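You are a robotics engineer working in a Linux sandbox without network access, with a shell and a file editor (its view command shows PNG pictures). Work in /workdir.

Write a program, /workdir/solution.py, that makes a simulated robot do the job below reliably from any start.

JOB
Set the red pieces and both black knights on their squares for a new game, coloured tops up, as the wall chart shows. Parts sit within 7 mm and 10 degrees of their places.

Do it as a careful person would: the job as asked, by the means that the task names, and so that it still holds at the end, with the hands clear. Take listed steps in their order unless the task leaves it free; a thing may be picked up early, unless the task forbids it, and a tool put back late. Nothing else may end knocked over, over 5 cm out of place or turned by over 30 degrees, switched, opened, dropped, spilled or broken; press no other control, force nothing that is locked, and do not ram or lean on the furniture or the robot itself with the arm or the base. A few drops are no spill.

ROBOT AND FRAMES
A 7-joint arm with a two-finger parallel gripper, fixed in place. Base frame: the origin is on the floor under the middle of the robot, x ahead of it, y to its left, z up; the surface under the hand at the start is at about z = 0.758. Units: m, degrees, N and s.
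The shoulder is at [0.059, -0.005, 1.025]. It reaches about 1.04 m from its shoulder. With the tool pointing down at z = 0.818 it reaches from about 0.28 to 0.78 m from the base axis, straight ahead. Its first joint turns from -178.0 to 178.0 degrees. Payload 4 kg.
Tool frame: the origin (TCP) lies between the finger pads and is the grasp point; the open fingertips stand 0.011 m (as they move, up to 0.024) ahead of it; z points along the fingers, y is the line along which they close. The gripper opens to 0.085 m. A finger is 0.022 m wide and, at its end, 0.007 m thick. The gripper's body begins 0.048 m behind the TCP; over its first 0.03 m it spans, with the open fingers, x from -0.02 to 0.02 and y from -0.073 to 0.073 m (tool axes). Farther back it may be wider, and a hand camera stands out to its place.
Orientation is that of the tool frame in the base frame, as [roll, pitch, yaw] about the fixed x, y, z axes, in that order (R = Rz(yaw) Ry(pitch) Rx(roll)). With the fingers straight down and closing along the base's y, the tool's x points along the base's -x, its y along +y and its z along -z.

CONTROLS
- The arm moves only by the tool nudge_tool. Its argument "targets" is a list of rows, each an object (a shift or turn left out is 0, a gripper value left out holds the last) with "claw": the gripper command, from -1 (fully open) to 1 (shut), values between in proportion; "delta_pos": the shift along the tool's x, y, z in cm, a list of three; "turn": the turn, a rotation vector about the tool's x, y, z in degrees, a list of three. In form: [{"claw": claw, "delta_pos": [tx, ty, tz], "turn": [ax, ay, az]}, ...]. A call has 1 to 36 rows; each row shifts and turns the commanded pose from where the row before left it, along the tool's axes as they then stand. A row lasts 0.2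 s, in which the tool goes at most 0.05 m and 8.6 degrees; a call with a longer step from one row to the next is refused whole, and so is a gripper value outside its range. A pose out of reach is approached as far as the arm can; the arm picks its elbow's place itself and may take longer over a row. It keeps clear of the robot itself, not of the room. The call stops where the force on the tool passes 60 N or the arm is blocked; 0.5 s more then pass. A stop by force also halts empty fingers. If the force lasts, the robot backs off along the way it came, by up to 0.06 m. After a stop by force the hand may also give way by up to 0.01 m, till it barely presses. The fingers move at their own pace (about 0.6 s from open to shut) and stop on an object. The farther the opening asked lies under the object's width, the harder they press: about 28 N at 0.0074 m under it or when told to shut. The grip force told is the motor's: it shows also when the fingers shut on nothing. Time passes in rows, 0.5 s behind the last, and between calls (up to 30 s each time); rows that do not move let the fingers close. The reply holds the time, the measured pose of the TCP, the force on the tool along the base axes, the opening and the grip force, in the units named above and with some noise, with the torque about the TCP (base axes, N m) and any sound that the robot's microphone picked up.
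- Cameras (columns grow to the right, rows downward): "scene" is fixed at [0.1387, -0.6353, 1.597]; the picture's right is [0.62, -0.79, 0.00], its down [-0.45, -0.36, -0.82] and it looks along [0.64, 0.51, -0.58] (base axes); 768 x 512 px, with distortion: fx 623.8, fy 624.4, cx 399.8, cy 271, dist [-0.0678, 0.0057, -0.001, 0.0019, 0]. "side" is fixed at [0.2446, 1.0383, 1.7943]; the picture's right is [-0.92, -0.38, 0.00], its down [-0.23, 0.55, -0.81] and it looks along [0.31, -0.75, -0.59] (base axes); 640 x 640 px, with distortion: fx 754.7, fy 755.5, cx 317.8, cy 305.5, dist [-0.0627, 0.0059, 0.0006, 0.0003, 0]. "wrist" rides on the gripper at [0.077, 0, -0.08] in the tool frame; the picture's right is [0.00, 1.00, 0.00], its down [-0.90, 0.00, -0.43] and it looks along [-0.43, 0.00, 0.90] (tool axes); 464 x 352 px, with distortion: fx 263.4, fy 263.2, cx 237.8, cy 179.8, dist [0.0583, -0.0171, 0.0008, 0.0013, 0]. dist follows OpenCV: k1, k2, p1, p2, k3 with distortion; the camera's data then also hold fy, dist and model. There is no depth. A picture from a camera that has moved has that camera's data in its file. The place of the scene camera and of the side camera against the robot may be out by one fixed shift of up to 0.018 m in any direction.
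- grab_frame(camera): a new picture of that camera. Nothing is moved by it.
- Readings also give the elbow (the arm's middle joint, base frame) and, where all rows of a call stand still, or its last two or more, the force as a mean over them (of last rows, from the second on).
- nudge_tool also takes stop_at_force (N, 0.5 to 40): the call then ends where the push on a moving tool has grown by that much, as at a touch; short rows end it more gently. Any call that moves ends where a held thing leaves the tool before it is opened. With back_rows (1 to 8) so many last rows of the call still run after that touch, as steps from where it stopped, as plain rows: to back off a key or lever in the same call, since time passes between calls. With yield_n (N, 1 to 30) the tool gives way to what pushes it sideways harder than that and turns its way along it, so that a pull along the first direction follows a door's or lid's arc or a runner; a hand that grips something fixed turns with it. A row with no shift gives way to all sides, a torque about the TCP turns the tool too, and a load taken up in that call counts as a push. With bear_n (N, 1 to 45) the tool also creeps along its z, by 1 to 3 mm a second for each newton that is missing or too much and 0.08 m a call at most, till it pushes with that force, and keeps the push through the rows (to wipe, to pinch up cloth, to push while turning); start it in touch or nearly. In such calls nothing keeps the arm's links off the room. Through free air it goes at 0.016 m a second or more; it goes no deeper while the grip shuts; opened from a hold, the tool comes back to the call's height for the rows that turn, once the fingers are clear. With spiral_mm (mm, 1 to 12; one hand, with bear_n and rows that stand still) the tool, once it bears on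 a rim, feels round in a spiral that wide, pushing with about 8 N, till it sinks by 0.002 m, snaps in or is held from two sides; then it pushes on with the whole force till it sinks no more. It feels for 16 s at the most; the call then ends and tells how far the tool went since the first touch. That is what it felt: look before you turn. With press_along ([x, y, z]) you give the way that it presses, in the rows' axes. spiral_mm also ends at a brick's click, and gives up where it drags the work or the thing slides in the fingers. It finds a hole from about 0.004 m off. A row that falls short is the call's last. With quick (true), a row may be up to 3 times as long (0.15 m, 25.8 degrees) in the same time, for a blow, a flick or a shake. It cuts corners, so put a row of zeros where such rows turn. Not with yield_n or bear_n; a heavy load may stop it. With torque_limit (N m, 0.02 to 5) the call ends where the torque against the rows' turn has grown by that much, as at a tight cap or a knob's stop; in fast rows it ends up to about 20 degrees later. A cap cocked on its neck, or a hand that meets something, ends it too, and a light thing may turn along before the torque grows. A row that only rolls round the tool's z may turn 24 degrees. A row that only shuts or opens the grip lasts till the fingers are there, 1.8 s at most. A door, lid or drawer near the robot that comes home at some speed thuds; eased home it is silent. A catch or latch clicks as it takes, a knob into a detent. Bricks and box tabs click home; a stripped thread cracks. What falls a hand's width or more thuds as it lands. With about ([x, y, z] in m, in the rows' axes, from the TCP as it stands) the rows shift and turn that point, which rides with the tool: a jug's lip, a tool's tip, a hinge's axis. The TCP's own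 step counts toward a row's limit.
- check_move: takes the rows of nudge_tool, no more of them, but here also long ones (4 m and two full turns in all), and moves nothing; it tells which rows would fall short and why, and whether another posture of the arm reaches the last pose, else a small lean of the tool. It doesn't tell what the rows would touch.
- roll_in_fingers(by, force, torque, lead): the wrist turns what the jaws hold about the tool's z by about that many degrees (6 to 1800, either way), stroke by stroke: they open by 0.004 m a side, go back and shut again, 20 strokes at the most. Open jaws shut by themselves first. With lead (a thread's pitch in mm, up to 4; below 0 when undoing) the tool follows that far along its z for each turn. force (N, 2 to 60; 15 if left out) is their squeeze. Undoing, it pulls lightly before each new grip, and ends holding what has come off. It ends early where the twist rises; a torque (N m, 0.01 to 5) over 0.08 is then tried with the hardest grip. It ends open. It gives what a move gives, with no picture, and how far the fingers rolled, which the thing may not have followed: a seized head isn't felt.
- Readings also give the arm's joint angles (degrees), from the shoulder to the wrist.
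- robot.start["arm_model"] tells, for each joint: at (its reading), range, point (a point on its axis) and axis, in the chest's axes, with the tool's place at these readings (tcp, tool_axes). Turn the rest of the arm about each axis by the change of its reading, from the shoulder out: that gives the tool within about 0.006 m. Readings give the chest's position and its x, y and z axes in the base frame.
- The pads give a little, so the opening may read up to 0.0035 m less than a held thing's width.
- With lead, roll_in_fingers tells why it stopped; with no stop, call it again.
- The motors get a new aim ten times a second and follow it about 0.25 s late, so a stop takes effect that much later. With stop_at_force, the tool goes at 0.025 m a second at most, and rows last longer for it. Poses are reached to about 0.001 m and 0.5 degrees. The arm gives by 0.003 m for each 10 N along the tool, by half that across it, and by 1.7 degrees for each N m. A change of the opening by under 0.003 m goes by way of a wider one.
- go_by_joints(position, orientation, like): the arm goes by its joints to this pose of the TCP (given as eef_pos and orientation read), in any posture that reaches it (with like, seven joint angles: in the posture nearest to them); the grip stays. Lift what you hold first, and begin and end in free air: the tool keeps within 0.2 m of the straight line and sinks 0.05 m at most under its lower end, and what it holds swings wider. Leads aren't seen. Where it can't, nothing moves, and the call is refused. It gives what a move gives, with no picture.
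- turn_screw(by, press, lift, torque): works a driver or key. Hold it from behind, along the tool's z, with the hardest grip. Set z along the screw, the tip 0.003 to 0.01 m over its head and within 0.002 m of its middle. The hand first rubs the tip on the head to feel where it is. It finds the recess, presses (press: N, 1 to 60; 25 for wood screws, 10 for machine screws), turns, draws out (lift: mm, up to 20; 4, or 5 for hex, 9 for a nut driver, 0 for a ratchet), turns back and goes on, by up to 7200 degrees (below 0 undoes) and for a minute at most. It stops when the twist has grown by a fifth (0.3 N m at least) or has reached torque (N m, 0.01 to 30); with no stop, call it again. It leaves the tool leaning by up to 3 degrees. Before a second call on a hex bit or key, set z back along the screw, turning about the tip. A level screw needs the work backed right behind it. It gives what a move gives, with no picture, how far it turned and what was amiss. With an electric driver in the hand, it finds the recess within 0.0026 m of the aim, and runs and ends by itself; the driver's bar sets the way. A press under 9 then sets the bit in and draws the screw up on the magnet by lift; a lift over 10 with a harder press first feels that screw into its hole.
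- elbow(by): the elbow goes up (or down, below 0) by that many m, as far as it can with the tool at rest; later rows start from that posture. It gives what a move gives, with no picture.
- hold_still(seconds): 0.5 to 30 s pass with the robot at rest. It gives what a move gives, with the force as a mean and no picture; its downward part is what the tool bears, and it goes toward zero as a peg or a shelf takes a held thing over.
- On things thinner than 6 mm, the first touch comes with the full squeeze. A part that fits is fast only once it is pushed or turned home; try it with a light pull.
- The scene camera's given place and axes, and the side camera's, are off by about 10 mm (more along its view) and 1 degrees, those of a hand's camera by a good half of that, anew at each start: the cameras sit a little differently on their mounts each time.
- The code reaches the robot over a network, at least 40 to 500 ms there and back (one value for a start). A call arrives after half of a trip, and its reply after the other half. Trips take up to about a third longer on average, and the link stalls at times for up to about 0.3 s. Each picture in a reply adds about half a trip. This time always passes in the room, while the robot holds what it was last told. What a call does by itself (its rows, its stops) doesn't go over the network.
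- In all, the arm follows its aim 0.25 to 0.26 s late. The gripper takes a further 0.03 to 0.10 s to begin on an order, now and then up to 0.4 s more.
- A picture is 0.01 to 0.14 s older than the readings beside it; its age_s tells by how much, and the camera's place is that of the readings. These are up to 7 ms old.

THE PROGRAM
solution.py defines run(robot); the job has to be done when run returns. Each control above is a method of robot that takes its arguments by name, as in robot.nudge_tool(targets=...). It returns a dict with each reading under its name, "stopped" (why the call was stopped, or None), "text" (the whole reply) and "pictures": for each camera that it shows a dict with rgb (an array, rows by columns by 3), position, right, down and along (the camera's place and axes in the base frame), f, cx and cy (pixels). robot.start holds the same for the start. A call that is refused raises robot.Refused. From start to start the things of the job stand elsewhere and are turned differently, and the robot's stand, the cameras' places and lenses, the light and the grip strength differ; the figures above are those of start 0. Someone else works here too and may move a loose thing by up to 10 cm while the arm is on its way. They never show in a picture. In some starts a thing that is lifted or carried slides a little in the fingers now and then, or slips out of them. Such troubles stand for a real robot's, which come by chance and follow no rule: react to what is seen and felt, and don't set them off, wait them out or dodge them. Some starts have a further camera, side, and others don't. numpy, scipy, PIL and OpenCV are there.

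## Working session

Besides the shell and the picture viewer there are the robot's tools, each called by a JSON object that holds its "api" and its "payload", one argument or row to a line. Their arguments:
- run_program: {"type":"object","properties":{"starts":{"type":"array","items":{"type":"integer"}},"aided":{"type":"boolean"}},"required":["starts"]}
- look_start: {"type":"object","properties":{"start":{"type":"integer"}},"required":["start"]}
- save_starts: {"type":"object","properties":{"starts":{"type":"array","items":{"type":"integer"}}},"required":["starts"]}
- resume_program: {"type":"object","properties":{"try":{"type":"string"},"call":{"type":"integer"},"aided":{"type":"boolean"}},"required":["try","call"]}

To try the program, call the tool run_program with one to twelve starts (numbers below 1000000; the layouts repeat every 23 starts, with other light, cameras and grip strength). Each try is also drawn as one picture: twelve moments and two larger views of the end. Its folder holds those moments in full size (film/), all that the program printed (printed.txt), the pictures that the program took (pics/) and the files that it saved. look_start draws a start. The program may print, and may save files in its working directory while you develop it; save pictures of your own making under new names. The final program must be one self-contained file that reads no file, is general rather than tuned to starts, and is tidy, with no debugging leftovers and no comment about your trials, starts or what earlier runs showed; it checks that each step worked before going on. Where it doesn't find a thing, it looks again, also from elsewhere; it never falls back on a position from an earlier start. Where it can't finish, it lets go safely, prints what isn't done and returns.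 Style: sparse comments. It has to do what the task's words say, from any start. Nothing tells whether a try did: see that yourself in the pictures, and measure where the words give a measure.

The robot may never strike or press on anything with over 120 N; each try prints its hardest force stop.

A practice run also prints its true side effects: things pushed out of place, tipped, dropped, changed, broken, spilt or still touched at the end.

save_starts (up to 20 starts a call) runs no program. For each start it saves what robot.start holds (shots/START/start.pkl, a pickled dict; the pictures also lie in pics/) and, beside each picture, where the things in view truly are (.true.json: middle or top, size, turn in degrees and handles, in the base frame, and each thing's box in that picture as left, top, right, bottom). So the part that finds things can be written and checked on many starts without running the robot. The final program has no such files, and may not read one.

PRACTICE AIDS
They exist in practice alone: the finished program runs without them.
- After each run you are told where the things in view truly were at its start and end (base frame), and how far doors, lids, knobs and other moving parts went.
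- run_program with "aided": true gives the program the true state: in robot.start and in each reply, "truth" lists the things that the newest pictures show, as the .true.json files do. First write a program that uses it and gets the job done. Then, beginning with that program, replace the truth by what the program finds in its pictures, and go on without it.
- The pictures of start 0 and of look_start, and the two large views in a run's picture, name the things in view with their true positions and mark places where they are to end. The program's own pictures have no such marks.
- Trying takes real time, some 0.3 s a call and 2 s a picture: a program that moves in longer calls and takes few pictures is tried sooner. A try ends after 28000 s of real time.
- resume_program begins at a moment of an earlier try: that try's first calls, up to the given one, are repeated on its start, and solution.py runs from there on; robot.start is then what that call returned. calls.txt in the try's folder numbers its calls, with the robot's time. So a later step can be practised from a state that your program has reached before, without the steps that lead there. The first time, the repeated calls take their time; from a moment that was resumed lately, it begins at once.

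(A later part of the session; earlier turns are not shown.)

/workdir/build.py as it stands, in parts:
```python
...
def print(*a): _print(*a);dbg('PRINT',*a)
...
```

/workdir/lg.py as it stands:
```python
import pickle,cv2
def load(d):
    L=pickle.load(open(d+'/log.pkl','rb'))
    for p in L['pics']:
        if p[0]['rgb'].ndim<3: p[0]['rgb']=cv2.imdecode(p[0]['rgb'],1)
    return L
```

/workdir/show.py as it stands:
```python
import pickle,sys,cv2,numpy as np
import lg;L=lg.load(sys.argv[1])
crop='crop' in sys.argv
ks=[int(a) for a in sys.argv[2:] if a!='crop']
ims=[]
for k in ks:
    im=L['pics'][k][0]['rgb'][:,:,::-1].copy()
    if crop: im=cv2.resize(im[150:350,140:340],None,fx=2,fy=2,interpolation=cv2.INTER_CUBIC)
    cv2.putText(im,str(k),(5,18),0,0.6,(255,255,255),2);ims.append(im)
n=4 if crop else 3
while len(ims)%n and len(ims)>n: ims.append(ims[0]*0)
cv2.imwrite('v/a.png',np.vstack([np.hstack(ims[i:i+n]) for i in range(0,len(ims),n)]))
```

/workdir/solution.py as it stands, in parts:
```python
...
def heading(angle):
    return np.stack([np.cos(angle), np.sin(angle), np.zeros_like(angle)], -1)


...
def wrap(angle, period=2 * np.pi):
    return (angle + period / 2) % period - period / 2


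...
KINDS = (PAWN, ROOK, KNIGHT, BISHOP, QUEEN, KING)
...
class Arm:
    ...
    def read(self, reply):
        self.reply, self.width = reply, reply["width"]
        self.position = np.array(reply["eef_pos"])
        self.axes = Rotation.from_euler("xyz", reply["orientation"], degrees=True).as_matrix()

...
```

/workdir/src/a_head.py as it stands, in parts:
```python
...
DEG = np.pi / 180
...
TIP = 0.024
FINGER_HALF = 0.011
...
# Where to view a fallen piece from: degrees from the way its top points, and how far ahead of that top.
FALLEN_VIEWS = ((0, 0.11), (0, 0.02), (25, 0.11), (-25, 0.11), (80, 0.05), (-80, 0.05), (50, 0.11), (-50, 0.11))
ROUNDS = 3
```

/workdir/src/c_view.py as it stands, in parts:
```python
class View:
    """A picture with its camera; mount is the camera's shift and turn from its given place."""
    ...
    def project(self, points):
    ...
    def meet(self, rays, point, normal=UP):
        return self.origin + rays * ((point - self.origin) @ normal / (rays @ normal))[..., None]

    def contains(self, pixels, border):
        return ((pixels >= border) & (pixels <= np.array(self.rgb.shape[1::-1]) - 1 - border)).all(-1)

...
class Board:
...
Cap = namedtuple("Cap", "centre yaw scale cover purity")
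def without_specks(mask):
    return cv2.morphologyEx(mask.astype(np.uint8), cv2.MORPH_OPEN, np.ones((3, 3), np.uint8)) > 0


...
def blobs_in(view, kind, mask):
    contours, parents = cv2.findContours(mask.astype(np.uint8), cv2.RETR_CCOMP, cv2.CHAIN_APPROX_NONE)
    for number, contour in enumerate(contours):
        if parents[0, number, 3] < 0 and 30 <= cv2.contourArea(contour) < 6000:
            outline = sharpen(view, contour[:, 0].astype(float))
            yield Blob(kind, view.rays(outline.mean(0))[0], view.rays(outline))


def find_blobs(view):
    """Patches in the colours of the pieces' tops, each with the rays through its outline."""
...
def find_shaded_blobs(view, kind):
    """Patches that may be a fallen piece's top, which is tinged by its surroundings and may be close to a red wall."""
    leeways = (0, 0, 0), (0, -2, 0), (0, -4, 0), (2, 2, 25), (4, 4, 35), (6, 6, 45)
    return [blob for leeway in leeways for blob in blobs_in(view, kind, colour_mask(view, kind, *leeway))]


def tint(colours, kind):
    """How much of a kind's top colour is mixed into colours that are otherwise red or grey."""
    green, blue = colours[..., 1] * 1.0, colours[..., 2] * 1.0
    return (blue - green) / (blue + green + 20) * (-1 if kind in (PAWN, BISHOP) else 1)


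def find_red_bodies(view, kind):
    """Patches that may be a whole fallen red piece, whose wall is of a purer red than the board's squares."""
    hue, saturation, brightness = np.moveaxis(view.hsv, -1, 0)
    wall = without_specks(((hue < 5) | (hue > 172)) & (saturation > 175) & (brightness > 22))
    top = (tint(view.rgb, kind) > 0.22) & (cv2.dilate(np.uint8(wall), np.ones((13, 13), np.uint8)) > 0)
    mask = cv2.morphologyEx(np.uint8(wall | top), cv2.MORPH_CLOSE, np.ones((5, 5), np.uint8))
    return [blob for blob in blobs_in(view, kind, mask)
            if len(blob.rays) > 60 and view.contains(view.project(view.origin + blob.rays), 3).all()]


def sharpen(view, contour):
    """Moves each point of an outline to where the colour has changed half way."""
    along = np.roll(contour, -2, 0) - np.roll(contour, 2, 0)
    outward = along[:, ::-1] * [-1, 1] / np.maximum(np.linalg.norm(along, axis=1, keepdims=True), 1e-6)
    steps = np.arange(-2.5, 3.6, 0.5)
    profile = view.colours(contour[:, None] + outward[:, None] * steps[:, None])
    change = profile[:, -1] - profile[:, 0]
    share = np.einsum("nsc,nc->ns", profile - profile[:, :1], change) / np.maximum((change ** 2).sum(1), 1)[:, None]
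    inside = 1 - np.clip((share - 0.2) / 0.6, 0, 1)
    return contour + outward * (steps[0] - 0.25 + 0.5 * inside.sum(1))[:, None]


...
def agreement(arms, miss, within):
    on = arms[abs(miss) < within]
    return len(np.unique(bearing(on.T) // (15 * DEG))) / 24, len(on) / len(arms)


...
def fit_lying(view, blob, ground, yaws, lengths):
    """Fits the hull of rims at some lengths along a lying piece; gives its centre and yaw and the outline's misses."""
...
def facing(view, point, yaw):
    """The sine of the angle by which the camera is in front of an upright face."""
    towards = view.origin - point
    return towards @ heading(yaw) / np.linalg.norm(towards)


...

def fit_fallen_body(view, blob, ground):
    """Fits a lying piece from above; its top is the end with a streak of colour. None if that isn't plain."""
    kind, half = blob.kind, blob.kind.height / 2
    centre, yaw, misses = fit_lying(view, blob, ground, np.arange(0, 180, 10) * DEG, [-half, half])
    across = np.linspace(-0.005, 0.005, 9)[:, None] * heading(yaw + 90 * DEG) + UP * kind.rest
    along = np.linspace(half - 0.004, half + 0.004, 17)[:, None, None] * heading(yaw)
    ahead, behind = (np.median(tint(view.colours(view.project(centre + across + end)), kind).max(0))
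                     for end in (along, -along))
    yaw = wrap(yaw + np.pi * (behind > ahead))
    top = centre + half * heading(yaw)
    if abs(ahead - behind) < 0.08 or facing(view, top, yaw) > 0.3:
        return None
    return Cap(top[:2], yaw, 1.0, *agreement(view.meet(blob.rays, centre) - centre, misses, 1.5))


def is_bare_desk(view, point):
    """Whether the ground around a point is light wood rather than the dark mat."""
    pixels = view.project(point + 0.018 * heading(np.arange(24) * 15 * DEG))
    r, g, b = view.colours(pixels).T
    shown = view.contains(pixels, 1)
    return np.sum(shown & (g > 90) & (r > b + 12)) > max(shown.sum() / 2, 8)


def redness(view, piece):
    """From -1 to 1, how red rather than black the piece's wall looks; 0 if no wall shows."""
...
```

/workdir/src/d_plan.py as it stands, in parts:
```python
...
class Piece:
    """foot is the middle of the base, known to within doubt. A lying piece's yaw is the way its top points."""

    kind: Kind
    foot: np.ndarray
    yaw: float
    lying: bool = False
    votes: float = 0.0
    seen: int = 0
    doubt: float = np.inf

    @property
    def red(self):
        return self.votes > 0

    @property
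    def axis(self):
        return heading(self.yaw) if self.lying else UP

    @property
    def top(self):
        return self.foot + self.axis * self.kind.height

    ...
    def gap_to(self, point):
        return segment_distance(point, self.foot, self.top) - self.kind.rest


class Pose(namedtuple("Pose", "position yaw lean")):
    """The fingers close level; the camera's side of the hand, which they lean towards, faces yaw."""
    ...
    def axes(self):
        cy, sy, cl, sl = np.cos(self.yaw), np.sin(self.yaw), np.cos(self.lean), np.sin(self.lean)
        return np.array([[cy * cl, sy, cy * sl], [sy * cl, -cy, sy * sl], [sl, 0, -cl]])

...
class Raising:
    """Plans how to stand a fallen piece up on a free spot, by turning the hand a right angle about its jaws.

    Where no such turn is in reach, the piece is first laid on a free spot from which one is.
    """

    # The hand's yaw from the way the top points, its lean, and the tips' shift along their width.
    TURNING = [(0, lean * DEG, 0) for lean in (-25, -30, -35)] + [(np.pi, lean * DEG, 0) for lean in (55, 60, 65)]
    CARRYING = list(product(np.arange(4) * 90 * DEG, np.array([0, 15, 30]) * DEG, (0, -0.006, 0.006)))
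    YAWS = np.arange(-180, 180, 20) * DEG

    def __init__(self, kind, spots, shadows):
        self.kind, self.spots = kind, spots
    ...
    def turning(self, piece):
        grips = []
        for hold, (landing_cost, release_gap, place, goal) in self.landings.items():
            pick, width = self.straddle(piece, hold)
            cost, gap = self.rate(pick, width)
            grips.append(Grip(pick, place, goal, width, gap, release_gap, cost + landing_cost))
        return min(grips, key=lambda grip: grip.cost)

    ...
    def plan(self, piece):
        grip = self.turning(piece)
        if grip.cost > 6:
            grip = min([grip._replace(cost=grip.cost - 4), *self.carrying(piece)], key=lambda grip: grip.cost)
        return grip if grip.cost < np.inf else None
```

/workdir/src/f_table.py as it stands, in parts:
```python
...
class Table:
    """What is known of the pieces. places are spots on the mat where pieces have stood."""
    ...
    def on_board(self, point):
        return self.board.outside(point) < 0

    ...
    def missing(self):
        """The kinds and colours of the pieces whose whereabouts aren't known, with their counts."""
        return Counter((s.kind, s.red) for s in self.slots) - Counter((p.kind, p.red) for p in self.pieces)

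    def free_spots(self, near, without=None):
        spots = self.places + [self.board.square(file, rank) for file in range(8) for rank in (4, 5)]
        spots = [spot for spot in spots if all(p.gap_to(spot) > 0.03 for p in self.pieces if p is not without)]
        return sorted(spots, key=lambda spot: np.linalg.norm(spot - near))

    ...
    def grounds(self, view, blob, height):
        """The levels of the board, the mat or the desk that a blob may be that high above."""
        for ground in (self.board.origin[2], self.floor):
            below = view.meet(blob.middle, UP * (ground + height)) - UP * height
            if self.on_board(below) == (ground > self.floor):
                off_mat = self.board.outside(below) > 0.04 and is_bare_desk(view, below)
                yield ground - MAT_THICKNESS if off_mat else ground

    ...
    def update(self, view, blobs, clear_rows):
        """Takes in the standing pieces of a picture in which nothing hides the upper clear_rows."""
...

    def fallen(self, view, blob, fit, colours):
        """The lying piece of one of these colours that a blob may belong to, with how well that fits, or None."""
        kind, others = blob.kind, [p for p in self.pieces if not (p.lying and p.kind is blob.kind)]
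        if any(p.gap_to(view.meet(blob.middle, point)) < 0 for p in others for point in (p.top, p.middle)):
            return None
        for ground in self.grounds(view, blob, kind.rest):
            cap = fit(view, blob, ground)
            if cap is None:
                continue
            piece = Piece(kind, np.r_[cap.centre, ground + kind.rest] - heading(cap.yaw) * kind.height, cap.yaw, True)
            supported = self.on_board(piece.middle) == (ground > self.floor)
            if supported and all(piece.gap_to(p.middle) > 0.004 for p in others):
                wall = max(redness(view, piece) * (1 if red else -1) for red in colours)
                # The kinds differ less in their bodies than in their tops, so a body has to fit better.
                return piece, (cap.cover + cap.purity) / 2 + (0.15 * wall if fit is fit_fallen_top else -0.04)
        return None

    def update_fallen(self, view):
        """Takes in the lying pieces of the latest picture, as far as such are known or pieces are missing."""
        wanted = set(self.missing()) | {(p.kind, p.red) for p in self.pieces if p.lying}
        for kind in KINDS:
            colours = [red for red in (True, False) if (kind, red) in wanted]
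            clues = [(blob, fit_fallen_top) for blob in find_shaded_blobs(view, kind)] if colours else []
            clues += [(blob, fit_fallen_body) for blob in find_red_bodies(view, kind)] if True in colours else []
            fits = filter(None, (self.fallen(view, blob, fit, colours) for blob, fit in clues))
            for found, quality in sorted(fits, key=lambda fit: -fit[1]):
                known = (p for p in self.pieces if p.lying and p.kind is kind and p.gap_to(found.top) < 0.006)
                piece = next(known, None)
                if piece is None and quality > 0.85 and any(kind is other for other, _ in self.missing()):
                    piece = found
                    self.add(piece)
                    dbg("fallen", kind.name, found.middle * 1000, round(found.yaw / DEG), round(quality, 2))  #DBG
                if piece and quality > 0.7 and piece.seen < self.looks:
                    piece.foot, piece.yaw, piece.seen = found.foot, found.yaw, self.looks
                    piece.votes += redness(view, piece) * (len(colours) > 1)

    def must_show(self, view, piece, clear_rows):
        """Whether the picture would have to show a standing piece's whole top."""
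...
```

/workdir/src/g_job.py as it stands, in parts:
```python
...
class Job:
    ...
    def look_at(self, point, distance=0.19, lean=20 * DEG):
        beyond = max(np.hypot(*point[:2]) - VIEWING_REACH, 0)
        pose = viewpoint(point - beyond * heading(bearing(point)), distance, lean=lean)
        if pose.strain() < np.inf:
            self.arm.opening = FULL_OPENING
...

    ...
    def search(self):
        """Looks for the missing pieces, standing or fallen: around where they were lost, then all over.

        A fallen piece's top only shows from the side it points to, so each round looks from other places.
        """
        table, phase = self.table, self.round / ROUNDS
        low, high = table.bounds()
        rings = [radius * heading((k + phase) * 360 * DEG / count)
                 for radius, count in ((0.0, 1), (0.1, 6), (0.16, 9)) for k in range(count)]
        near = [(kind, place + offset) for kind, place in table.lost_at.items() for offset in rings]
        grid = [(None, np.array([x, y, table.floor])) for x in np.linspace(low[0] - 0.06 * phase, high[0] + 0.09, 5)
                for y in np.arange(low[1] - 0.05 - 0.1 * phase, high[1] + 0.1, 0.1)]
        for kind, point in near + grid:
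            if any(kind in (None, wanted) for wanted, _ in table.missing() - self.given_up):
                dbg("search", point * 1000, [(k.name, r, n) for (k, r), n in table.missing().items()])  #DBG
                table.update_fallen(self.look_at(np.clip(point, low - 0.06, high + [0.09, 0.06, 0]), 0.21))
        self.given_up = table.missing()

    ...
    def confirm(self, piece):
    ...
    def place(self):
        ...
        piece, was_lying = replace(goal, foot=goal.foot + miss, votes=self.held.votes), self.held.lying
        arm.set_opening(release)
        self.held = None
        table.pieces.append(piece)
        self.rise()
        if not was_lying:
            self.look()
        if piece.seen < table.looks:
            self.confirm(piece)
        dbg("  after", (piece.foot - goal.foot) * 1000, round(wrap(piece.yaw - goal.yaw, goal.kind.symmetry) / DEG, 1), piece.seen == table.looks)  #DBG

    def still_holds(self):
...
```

View /workdir/runs/023_start17/film.png

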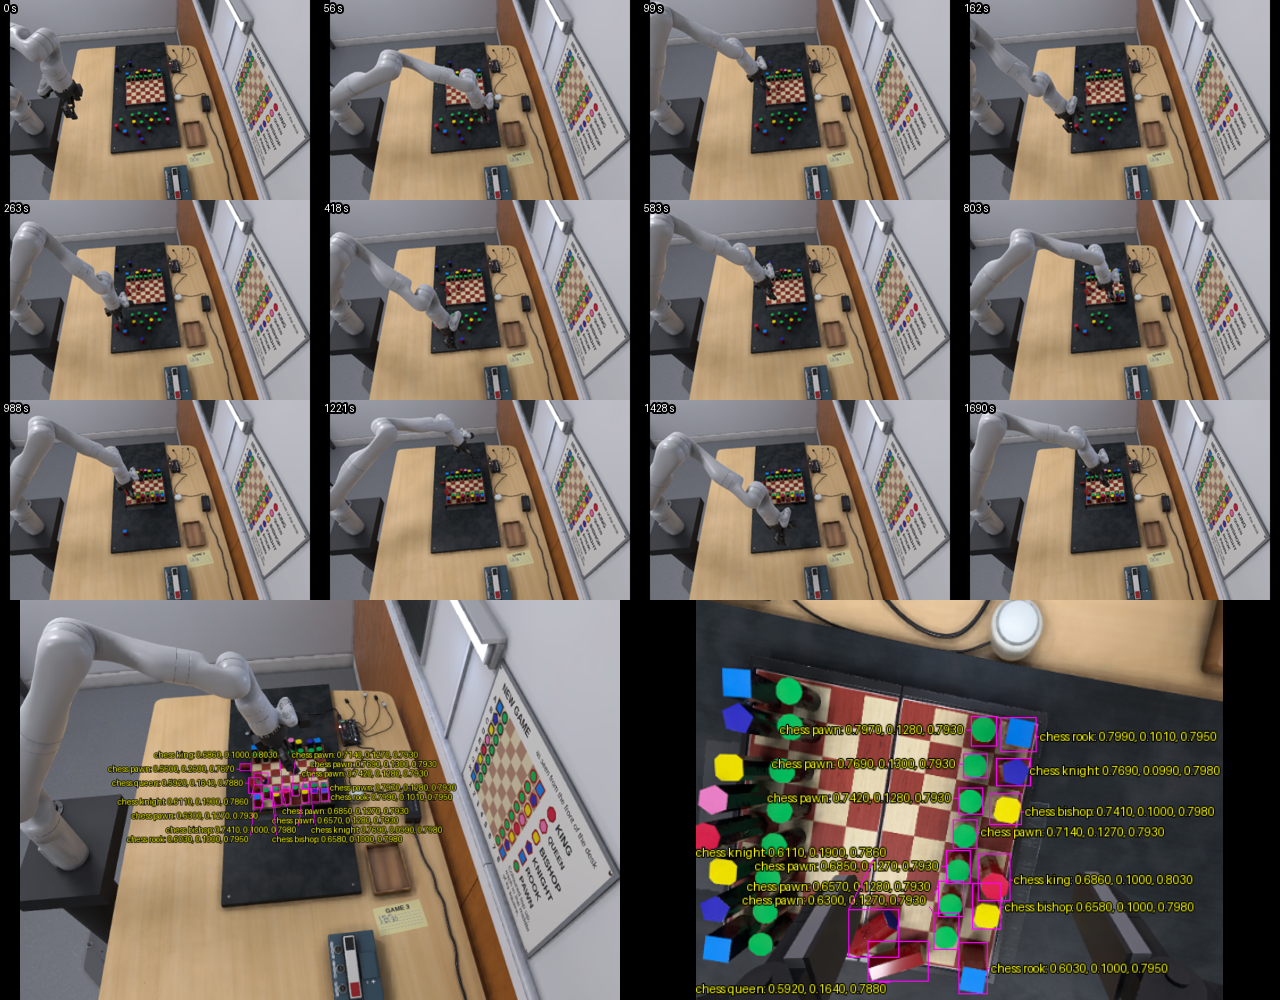

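```bash
cd /workdir && python3 show.py runs/023_start17 20 21 22 137 146 148 149 151 153; cp v/a.png v/b.png; python3 t20.py runs/023_start17 81 137 pawn 560 260 767; cp v/a.png v/c.png;  python3 t20.py runs/023_start16 16 67 queen 670 225 786
```

```text
(no output)
```

View /workdir/v/b.png

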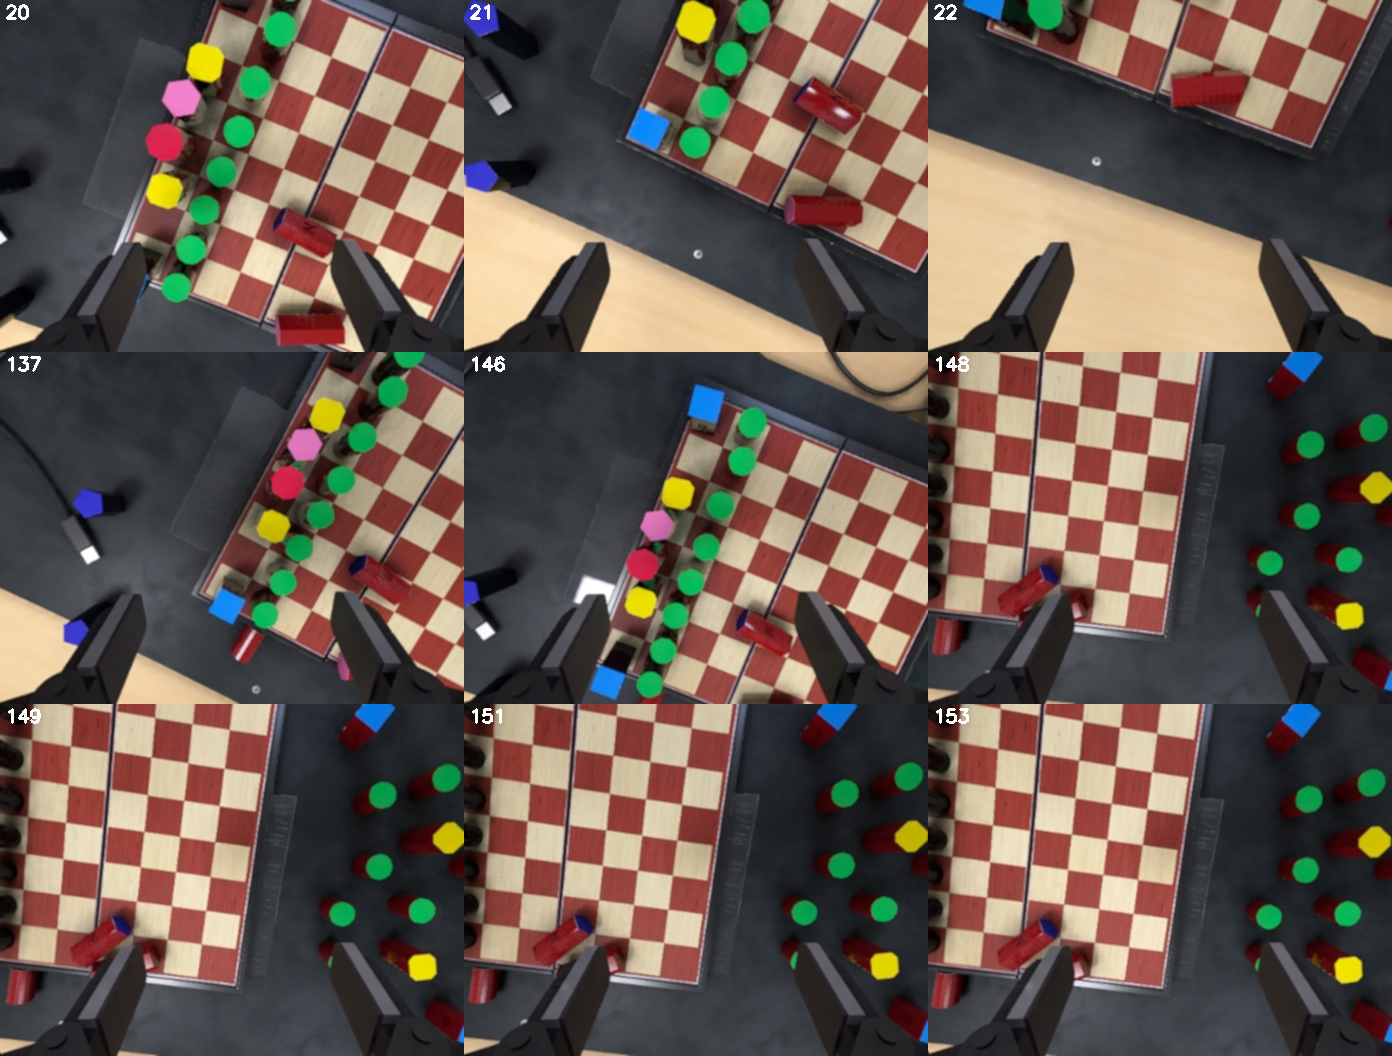

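View /workdir/v/c.png

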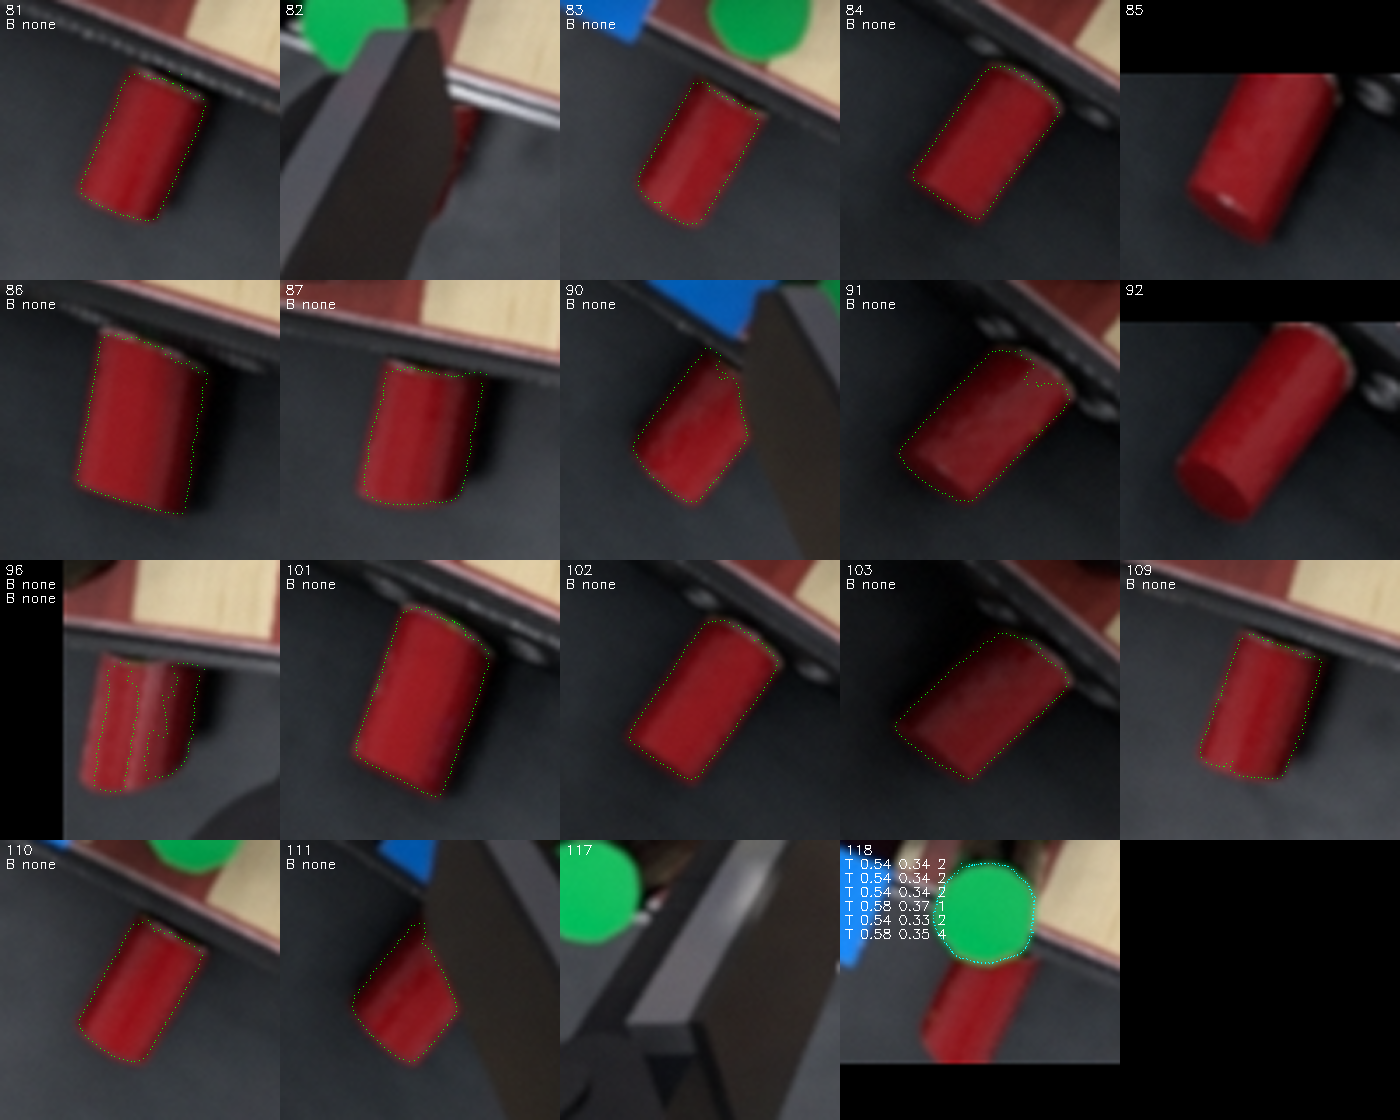

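View /workdir/v/a.png

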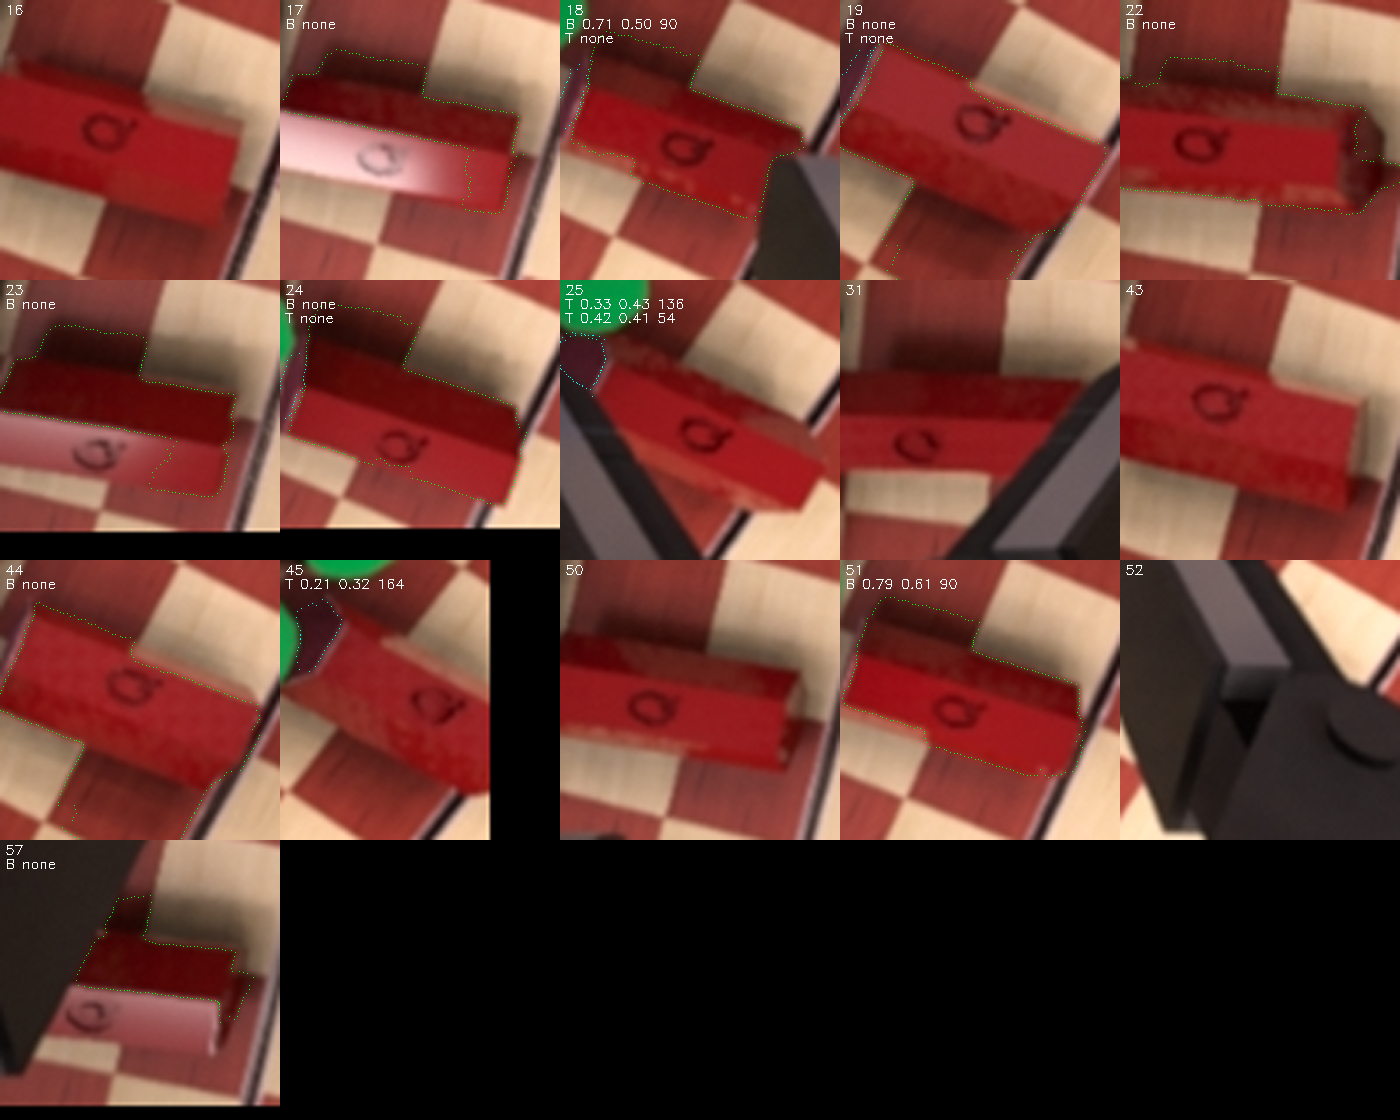

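```bash
cd /workdir && python3 - <<'E'
def sub(f,a,b):
    s=open(f).read(); assert s.count(a)==1,(f,a); open(f,'w').write(s.replace(a,b))
def between(f,a,b,new):
    s=open(f).read();i=s.index(a);j=s.index(b,i);open(f,'w').write(s[:i]+new+s[j:])
between('src/c_view.py','def tint','def sharpen','''def find_red_bodies(view, kind):
    """Patches that may be a whole fallen red piece, whose wall is of a purer red than the board's squares."""
    hue, saturation, brightness = np.moveaxis(view.hsv, -1, 0)
    masks = (without_specks(((hue < 5) | (hue > 172)) & (saturation > least) & (brightness > 22))
             for least in (150, 175, 195))
    return [blob for mask in masks for blob in blobs_in(view, kind, mask)
            if len(blob.rays) > 60 and view.contains(view.project(view.origin + blob.rays), 3).all()]


''')
between('src/c_view.py','def fit_fallen_body','def is_bare_desk','''def fit_fallen_body(view, blob, ground):
    """Fits a whole lying piece, taking either end for its top. None if it is seen end on."""
    half = blob.kind.height / 2
    centre, yaw, misses = fit_lying(view, blob, ground, np.arange(0, 180, 10) * DEG, [-half, half])
    if abs(facing(view, centre, yaw)) > 0.35:
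        return None
    arms = view.meet(blob.rays, centre) - centre
    return Cap((centre + half * heading(yaw))[:2], wrap(yaw), 1.0, *agreement(arms, misses, 1.5))


''')
sub('src/d_plan.py','''    """foot is the middle of the base, known to within doubt. A lying piece's yaw is the way its top points."""
''','''    """foot is the middle of the base, known to within doubt.

    A lying piece's yaw is the way its top points; if that top is hidden, it may be either end.
    """
''')
sub('src/d_plan.py','''    doubt: float = np.inf
''','''    doubt: float = np.inf
    top_hidden: bool = False
''')
sub('src/d_plan.py','''    Where no such turn is in reach, the piece is first laid on a free spot from which one is.
''','''    Where no such turn is in reach or the top is hidden, the piece is first laid on a free spot.
''')
sub('src/d_plan.py','''        grip = self.turning(piece)
        if grip.cost > 6:''','''        grip = self.turning(piece)
        if piece.top_hidden:
            grip = grip._replace(cost=np.inf)
        if grip.cost > 6:''')
between('src/f_table.py','    def fallen(self','            for found, quality in','''    def fallen(self, view, blob, fit, colours):
        """The lying piece of one of these colours that a blob may belong to, with how well that fits, or None."""
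        kind, upright = blob.kind, [p for p in self.pieces if not p.lying]
        if any(p.gap_to(view.meet(blob.middle, point)) < 0 for p in upright for point in (p.top, p.middle)):
            return None
        for ground in self.grounds(view, blob, kind.rest):
            cap = fit(view, blob, ground)
            if cap is None:
                continue
            piece = Piece(kind, np.r_[cap.centre, ground + kind.rest] - heading(cap.yaw) * kind.height, cap.yaw, True)
            supported = self.on_board(piece.middle) == (ground > self.floor)
            if supported and all(piece.gap_to(p.foot) > 0.004 for p in upright):
                wall = max(redness(view, piece) * (1 if red else -1) for red in colours)
                return piece, (cap.cover + cap.purity) / 2 + 0.15 * wall
        return None

    def bodies(self, view):
        """Where the missing red pieces may lie, judged by their walls alone, each with how well that fits."""
        blobs = [blob for kind, red in self.missing() if red for blob in find_red_bodies(view, kind)]
        return list(filter(None, (self.fallen(view, blob, fit_fallen_body, [True]) for blob in blobs)))

    def adopt(self, bodies):
        """Takes the best fitting bodies for the pieces whose tops haven't shown."""
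        for piece, quality in sorted(bodies, key=lambda fit: -fit[1]):
            apart = all(p.gap_to(piece.middle) > 0.004 for p in self.pieces)
            if quality > 0.8 and apart and (piece.kind, True) in self.missing():
                self.pieces.append(replace(piece, votes=1.0, top_hidden=True))
                dbg("fallen body", piece.kind.name, piece.middle * 1000, round(piece.yaw / DEG), round(quality, 2))  #DBG

    def update_fallen(self, view):
        """Takes in the lying pieces of the latest picture, as far as such are known or pieces are missing."""
        wanted = set(self.missing()) | {(p.kind, p.red) for p in self.pieces if p.lying}
        for kind in KINDS:
            colours = [red for red in (True, False) if (kind, red) in wanted]
            blobs = find_shaded_blobs(view, kind) if colours else []
            fits = filter(None, (self.fallen(view, blob, fit_fallen_top, colours) for blob in blobs))
''')
sub('src/f_table.py','''                    piece.foot, piece.yaw, piece.seen = found.foot, found.yaw, self.looks
''','''                    piece.foot, piece.yaw, piece.seen, piece.top_hidden = found.foot, found.yaw, self.looks, False
''')
sub('src/g_job.py','''        for kind, point in near + grid:
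''','''        bodies = []
        for kind, point in near + grid:
''')
sub('src/g_job.py','''                table.update_fallen(self.look_at(np.clip(point, low - 0.06, high + [0.09, 0.06, 0]), 0.21))
''','''                view = self.look_at(np.clip(point, low - 0.06, high + [0.09, 0.06, 0]), 0.21)
                table.update_fallen(view)
                bodies += table.bodies(view)
        table.adopt(bodies)
''')
sub('src/g_job.py','''        self.confirm(piece)
        spots = table.free_spots(piece.foot, piece)
''','''        if not piece.top_hidden:
            self.confirm(piece)
        spots = table.free_spots(piece.foot, piece)
''')
sub('src/a_head.py','((0, 0.11), (0, 0.02), (25, 0.11), (-25, 0.11), (80, 0.05), (-80, 0.05), (50, 0.11), (-50, 0.11))','((0, 0.11), (0, 0.075), (25, 0.11), (-25, 0.11), (50, 0.11), (-50, 0.11))')
E
python3 build.py; cat > t23.py <<'E'
import lg,numpy as np,cv2,sys,time
src=open('solution.py').read().split('\n\nnp.set_printoptions')[0]
def dbg(*a): pass
exec(src)
np.set_printoptions(precision=1,suppress=True,linewidth=200)
for spec in sys.argv[1:]:
  d,a,b,*kn=spec.split(',');a=int(a);b=int(b);kinds=[k for k in KINDS if k.name in kn]
  L=lg.load('runs/'+d);T=Table(Board(*L['board']));t0=time.time();n=0;B=[]
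  T.missing=lambda:Counter((k,True) for k in kinds)
  for k,(p,r,q,h) in enumerate(L['pics'][:b]):
    if (k<8 and d[:3]!='020') or h: continue
    v=View(p,L['mount']);T.update(v,find_blobs(v),v.project(np.array(r['eef_pos'])+Pose(*q).axes@[FINGER_HALF,0,TIP])[1]-8)
    if k>=a and r['width']>0.08: n+=1;B+=[(pc,qu,k) for pc,qu in T.bodies(v)]
  B.sort(key=lambda f:-f[1]);print(spec,round((time.time()-t0)/n,2))
  shown=[]
  for pc,qu,k in B:
    c=sum(np.linalg.norm(pc.middle-m)<0.015 for m in shown)
    if qu>0.65 and c<3: shown.append(pc.middle);print('   ',k,pc.kind.name,pc.middle*1000,round(pc.yaw/DEG),round(qu,2),flush=True)
E
python3 t23.py 023_start16,16,67,queen 022_start16,16,58,queen 023_start17,18,74,queen,knight 023_start17,81,137,pawn > /tmp/a1.txt & python3 t23.py 020_start909,12,60,rook 019_start909,157,200,pawn 021_start7,38,80,bishop 017_start16,14,120,pawn,queen,rook 018_start404,14,120,pawn,king,knight > /tmp/a2.txt; wait; cat /tmp/a1.txt /tmp/a2.txt
```

```text
023_start16,16,67,queen 0.49
    16 queen [668.6 229.6 785.7] -84 0.98
    51 queen [668.2 228.8 785.7] 97 0.88
    51 queen [669.7 229.1 785.7] 90 0.85
    49 queen [722.9 208.5 785.7] -1 0.69
    66 queen [791.2 191.5 785.7] 180 0.67
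022_start16,16,58,queen 0.47
    42 queen [657.  215.1 785.7] 82 0.81
    41 queen [661.3 216.1 785.7] 91 0.81
    16 queen [654.1 214.3 785.7] -94 0.8
    40 queen [723.2 208.1 785.7] 0 0.67
    57 queen [791.1 191.3 785.7] -180 0.67
    47 queen [760.7 208.7 785.7] 0 0.67
023_start17,18,74,queen,knight 0.54
    46 knight [660.7 199.5 785.7] -96 1.05
    18 queen [596.2 168.5 786.1] 114 1.04
    54 queen [596.1 169.  786.1] 114 1.03
    54 knight [660.8 199.6 785.7] 84 1.03
    54 queen [596.  169.1 786.1] 114 1.01
    18 knight [660.9 199.2 785.7] -96 1.01
    24 knight [717.4 209.7 785.7] -1 0.74
    60 knight [804.6 120.9 785.7] -1 0.73
    53 knight [717.9 209.4 785.7] 0 0.72
    33 knight [774.8 208.9 785.7] 0 0.71
    26 knight [735.1 135.1 785.7] -180 0.71
    23 knight [632.9 236.9 785.7] 0 0.71
    61 knight [761.7 209.4 785.7] 0 0.71
    55 knight [679.1 134.9 785.7] -180 0.71
    52 knight [678.7 121.1 785.7] 1 0.71
    24 knight [691.2 236.2 785.7] -1 0.71
    52 knight [747.  121.2 785.7] 0 0.7
    31 knight [635.  177.1 785.7] 0 0.69
    44 knight [621.1 121.3 785.7] 2 0.69
    24 knight [745.5 236.3 785.7] 0 0.69
    45 knight [591.7 209.6 785.7] -1 0.68
    26 queen [732.2 135.8 786.1] 180 0.67
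    55 queen [676.2 135.7 786.1] 180 0.67
    53 knight [773.6 209.5 785.7] 0 0.66
023_start17,81,137,pawn 0.53
    81 pawn [559.5 259.5 767.1] -3 1.15
    84 pawn [560.1 260.  767.1] 177 1.15
    86 pawn [559.3 259.6 767.1] -2 1.15
    109 pawn [662.2 204.2 786.1] -96 0.92
    88 pawn [659.6 194.8 786.1] 82 0.88
    117 pawn [592.7 175.9 786.1] 114 0.86
    82 pawn [592.9 176.1 786.1] 114 0.86
    117 pawn [592.6 176.1 786.1] 114 0.85
    117 pawn [660.4 204.1 786.1] 83 0.84
020_start909,12,60,rook 0.22
    29 rook [555.3 131.8 767.3] 5 1.14
    29 rook [555.2 131.8 767.3] 5 1.14
    31 rook [555.  133.4 767.3] -175 1.14
    16 rook [602.6 151.7 786.3] 0 0.76
    38 rook [653.6 103.9 786.3] -180 0.75
    29 rook [602.6  92.6 786.3] 0 0.75
    13 rook [660.2  92.1 786.3] 1 0.7
    55 rook [602.7  92.2 786.3] 1 0.69
    46 rook [764.3 219.8 786.3] -179 0.68
    39 rook [651.4 219.9 786.3] -179 0.68
019_start909,157,200,pawn 0.45
    188 pawn [828.   24.2 767. ] -116 1.15
    197 pawn [828.   24.1 767. ] -116 1.11
    157 pawn [828.5  24.5 767. ] -116 1.11
    182 pawn [713.5 156.6 786. ] -1 0.67
021_start7,38,80,bishop 0.35
    44 bishop [555.8 259.9 767.2] 177 1.15
    53 bishop [555.1 260.1 767.2] 177 1.15
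    53 bishop [555.  260.1 767.2] 177 1.15
    46 bishop [561.6 148.1 767.2] 2 1.01
    46 bishop [561.7 148.2 767.2] 2 1.01
    46 bishop [561.5 148.1 767.2] 2 1.01
    38 bishop [718.1 209.7 786.2] 0 0.71
    47 bishop [634.6 236.8 786.2] -1 0.71
    71 bishop [805.8 120.2 786.2] -1 0.71
    65 bishop [719.  208.8 786.2] -1 0.71
    38 bishop [691.3 235.8 786.2] 0 0.71
    72 bishop [763.  209.1 786.2] -1 0.71
    57 bishop [636.2 120.1 786.2] 0 0.71
    64 bishop [748.1 120.5 786.2] 1 0.7
    64 bishop [680.2 120.4 786.2] 0 0.7
    58 bishop [661.6 208.9 786.2] 2 0.69
    58 bishop [593.2 208.7 786.2] 0 0.69
    65 bishop [774.4 209.2 786.2] 2 0.65
017_start16,14,120,pawn,queen,rook 1.36
    77 pawn [715.6 155.6 785.7] 0 0.83
    113 rook [660.1 211.7 786. ] 0 0.82
    20 pawn [629.1 308.5 785.7] 179 0.82
    114 rook [801.3 238.6 786. ] 1 0.8
    113 rook [683.4 187.5 786. ] -88 0.79
    113 rook [660.2 212.4 786. ] 1 0.78
    114 rook [801.8 238.8 786. ] 2 0.78
    113 rook [683.7 187.4 786. ] -88 0.78
    77 rook [690.7 179.2 786. ] 2 0.77
    113 rook [688.3 238.8 786. ] 2 0.77
    113 rook [688.4 238.9 786. ] 3 0.77
    113 rook [596.1 211.7 786. ] 1 0.76
    77 rook [663.4 151.7 786. ] 0 0.75
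    113 rook [710.5 159.4 786. ] -90 0.75
    77 pawn [715.4 155.1 785.7] -1 0.74
    40 rook [718.4  93.6 786. ] 0 0.74
    77 rook [599.4 151.8 786. ] 0 0.74
    113 rook [632.  238.6 786. ] 1 0.74
    114 rook [773.5 211.8 786. ] -1 0.74
    114 rook [737.6 238.5 786. ] 0 0.74
    112 rook [709.  211.8 786. ] -90 0.73
    113 rook [662.9 156.4 786. ] -1 0.72
    114 rook [709.7 212.  786. ] 0 0.71
    111 rook [661.1 211.7 786. ] 90 0.71
    55 rook [662.5  94.2 786. ] 0 0.7
    14 rook [739.  188.8 786. ] 180 0.7
    105 queen [608.1 208.6 785.7] 0 0.69
    105 pawn [598.2 208.8 785.7] -7 0.69
    40 rook [654.6  93.4 786. ] 1 0.68
    40 pawn [661.7 149.9 785.7] -1 0.67
    14 rook [687.9 240.1 786. ] 91 0.67
018_start404,14,120,pawn,king,knight 0.8
    15 pawn [769.4 323.7 786.3] -176 0.77
    78 knight [606.9 249.4 785.9] 0 0.74
    63 knight [624.1 221.1 785.9] 0 0.71
    88 knight [636.7 276.5 785.9] 0 0.71
    31 knight [749.4 221.3 785.9] -1 0.71
    37 knight [764.2 248.7 785.9] 0 0.71
    110 knight [620.  341.7 785.9] 0 0.68
    14 pawn [740.  341.5 786.3] -177 0.67
    88 king [642.3 276.  786.6] 0 0.67
    73 knight [636.1 221.3 785.9] 0 0.66
    88 knight [692.3 276.8 785.9] 1 0.66
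    53 knight [651.4 249.5 785.9] 2 0.65
    112 knight [746.  291.5 785.9] -91 0.65
    109 pawn [800.8 340.7 786.3] -97 0.65
```

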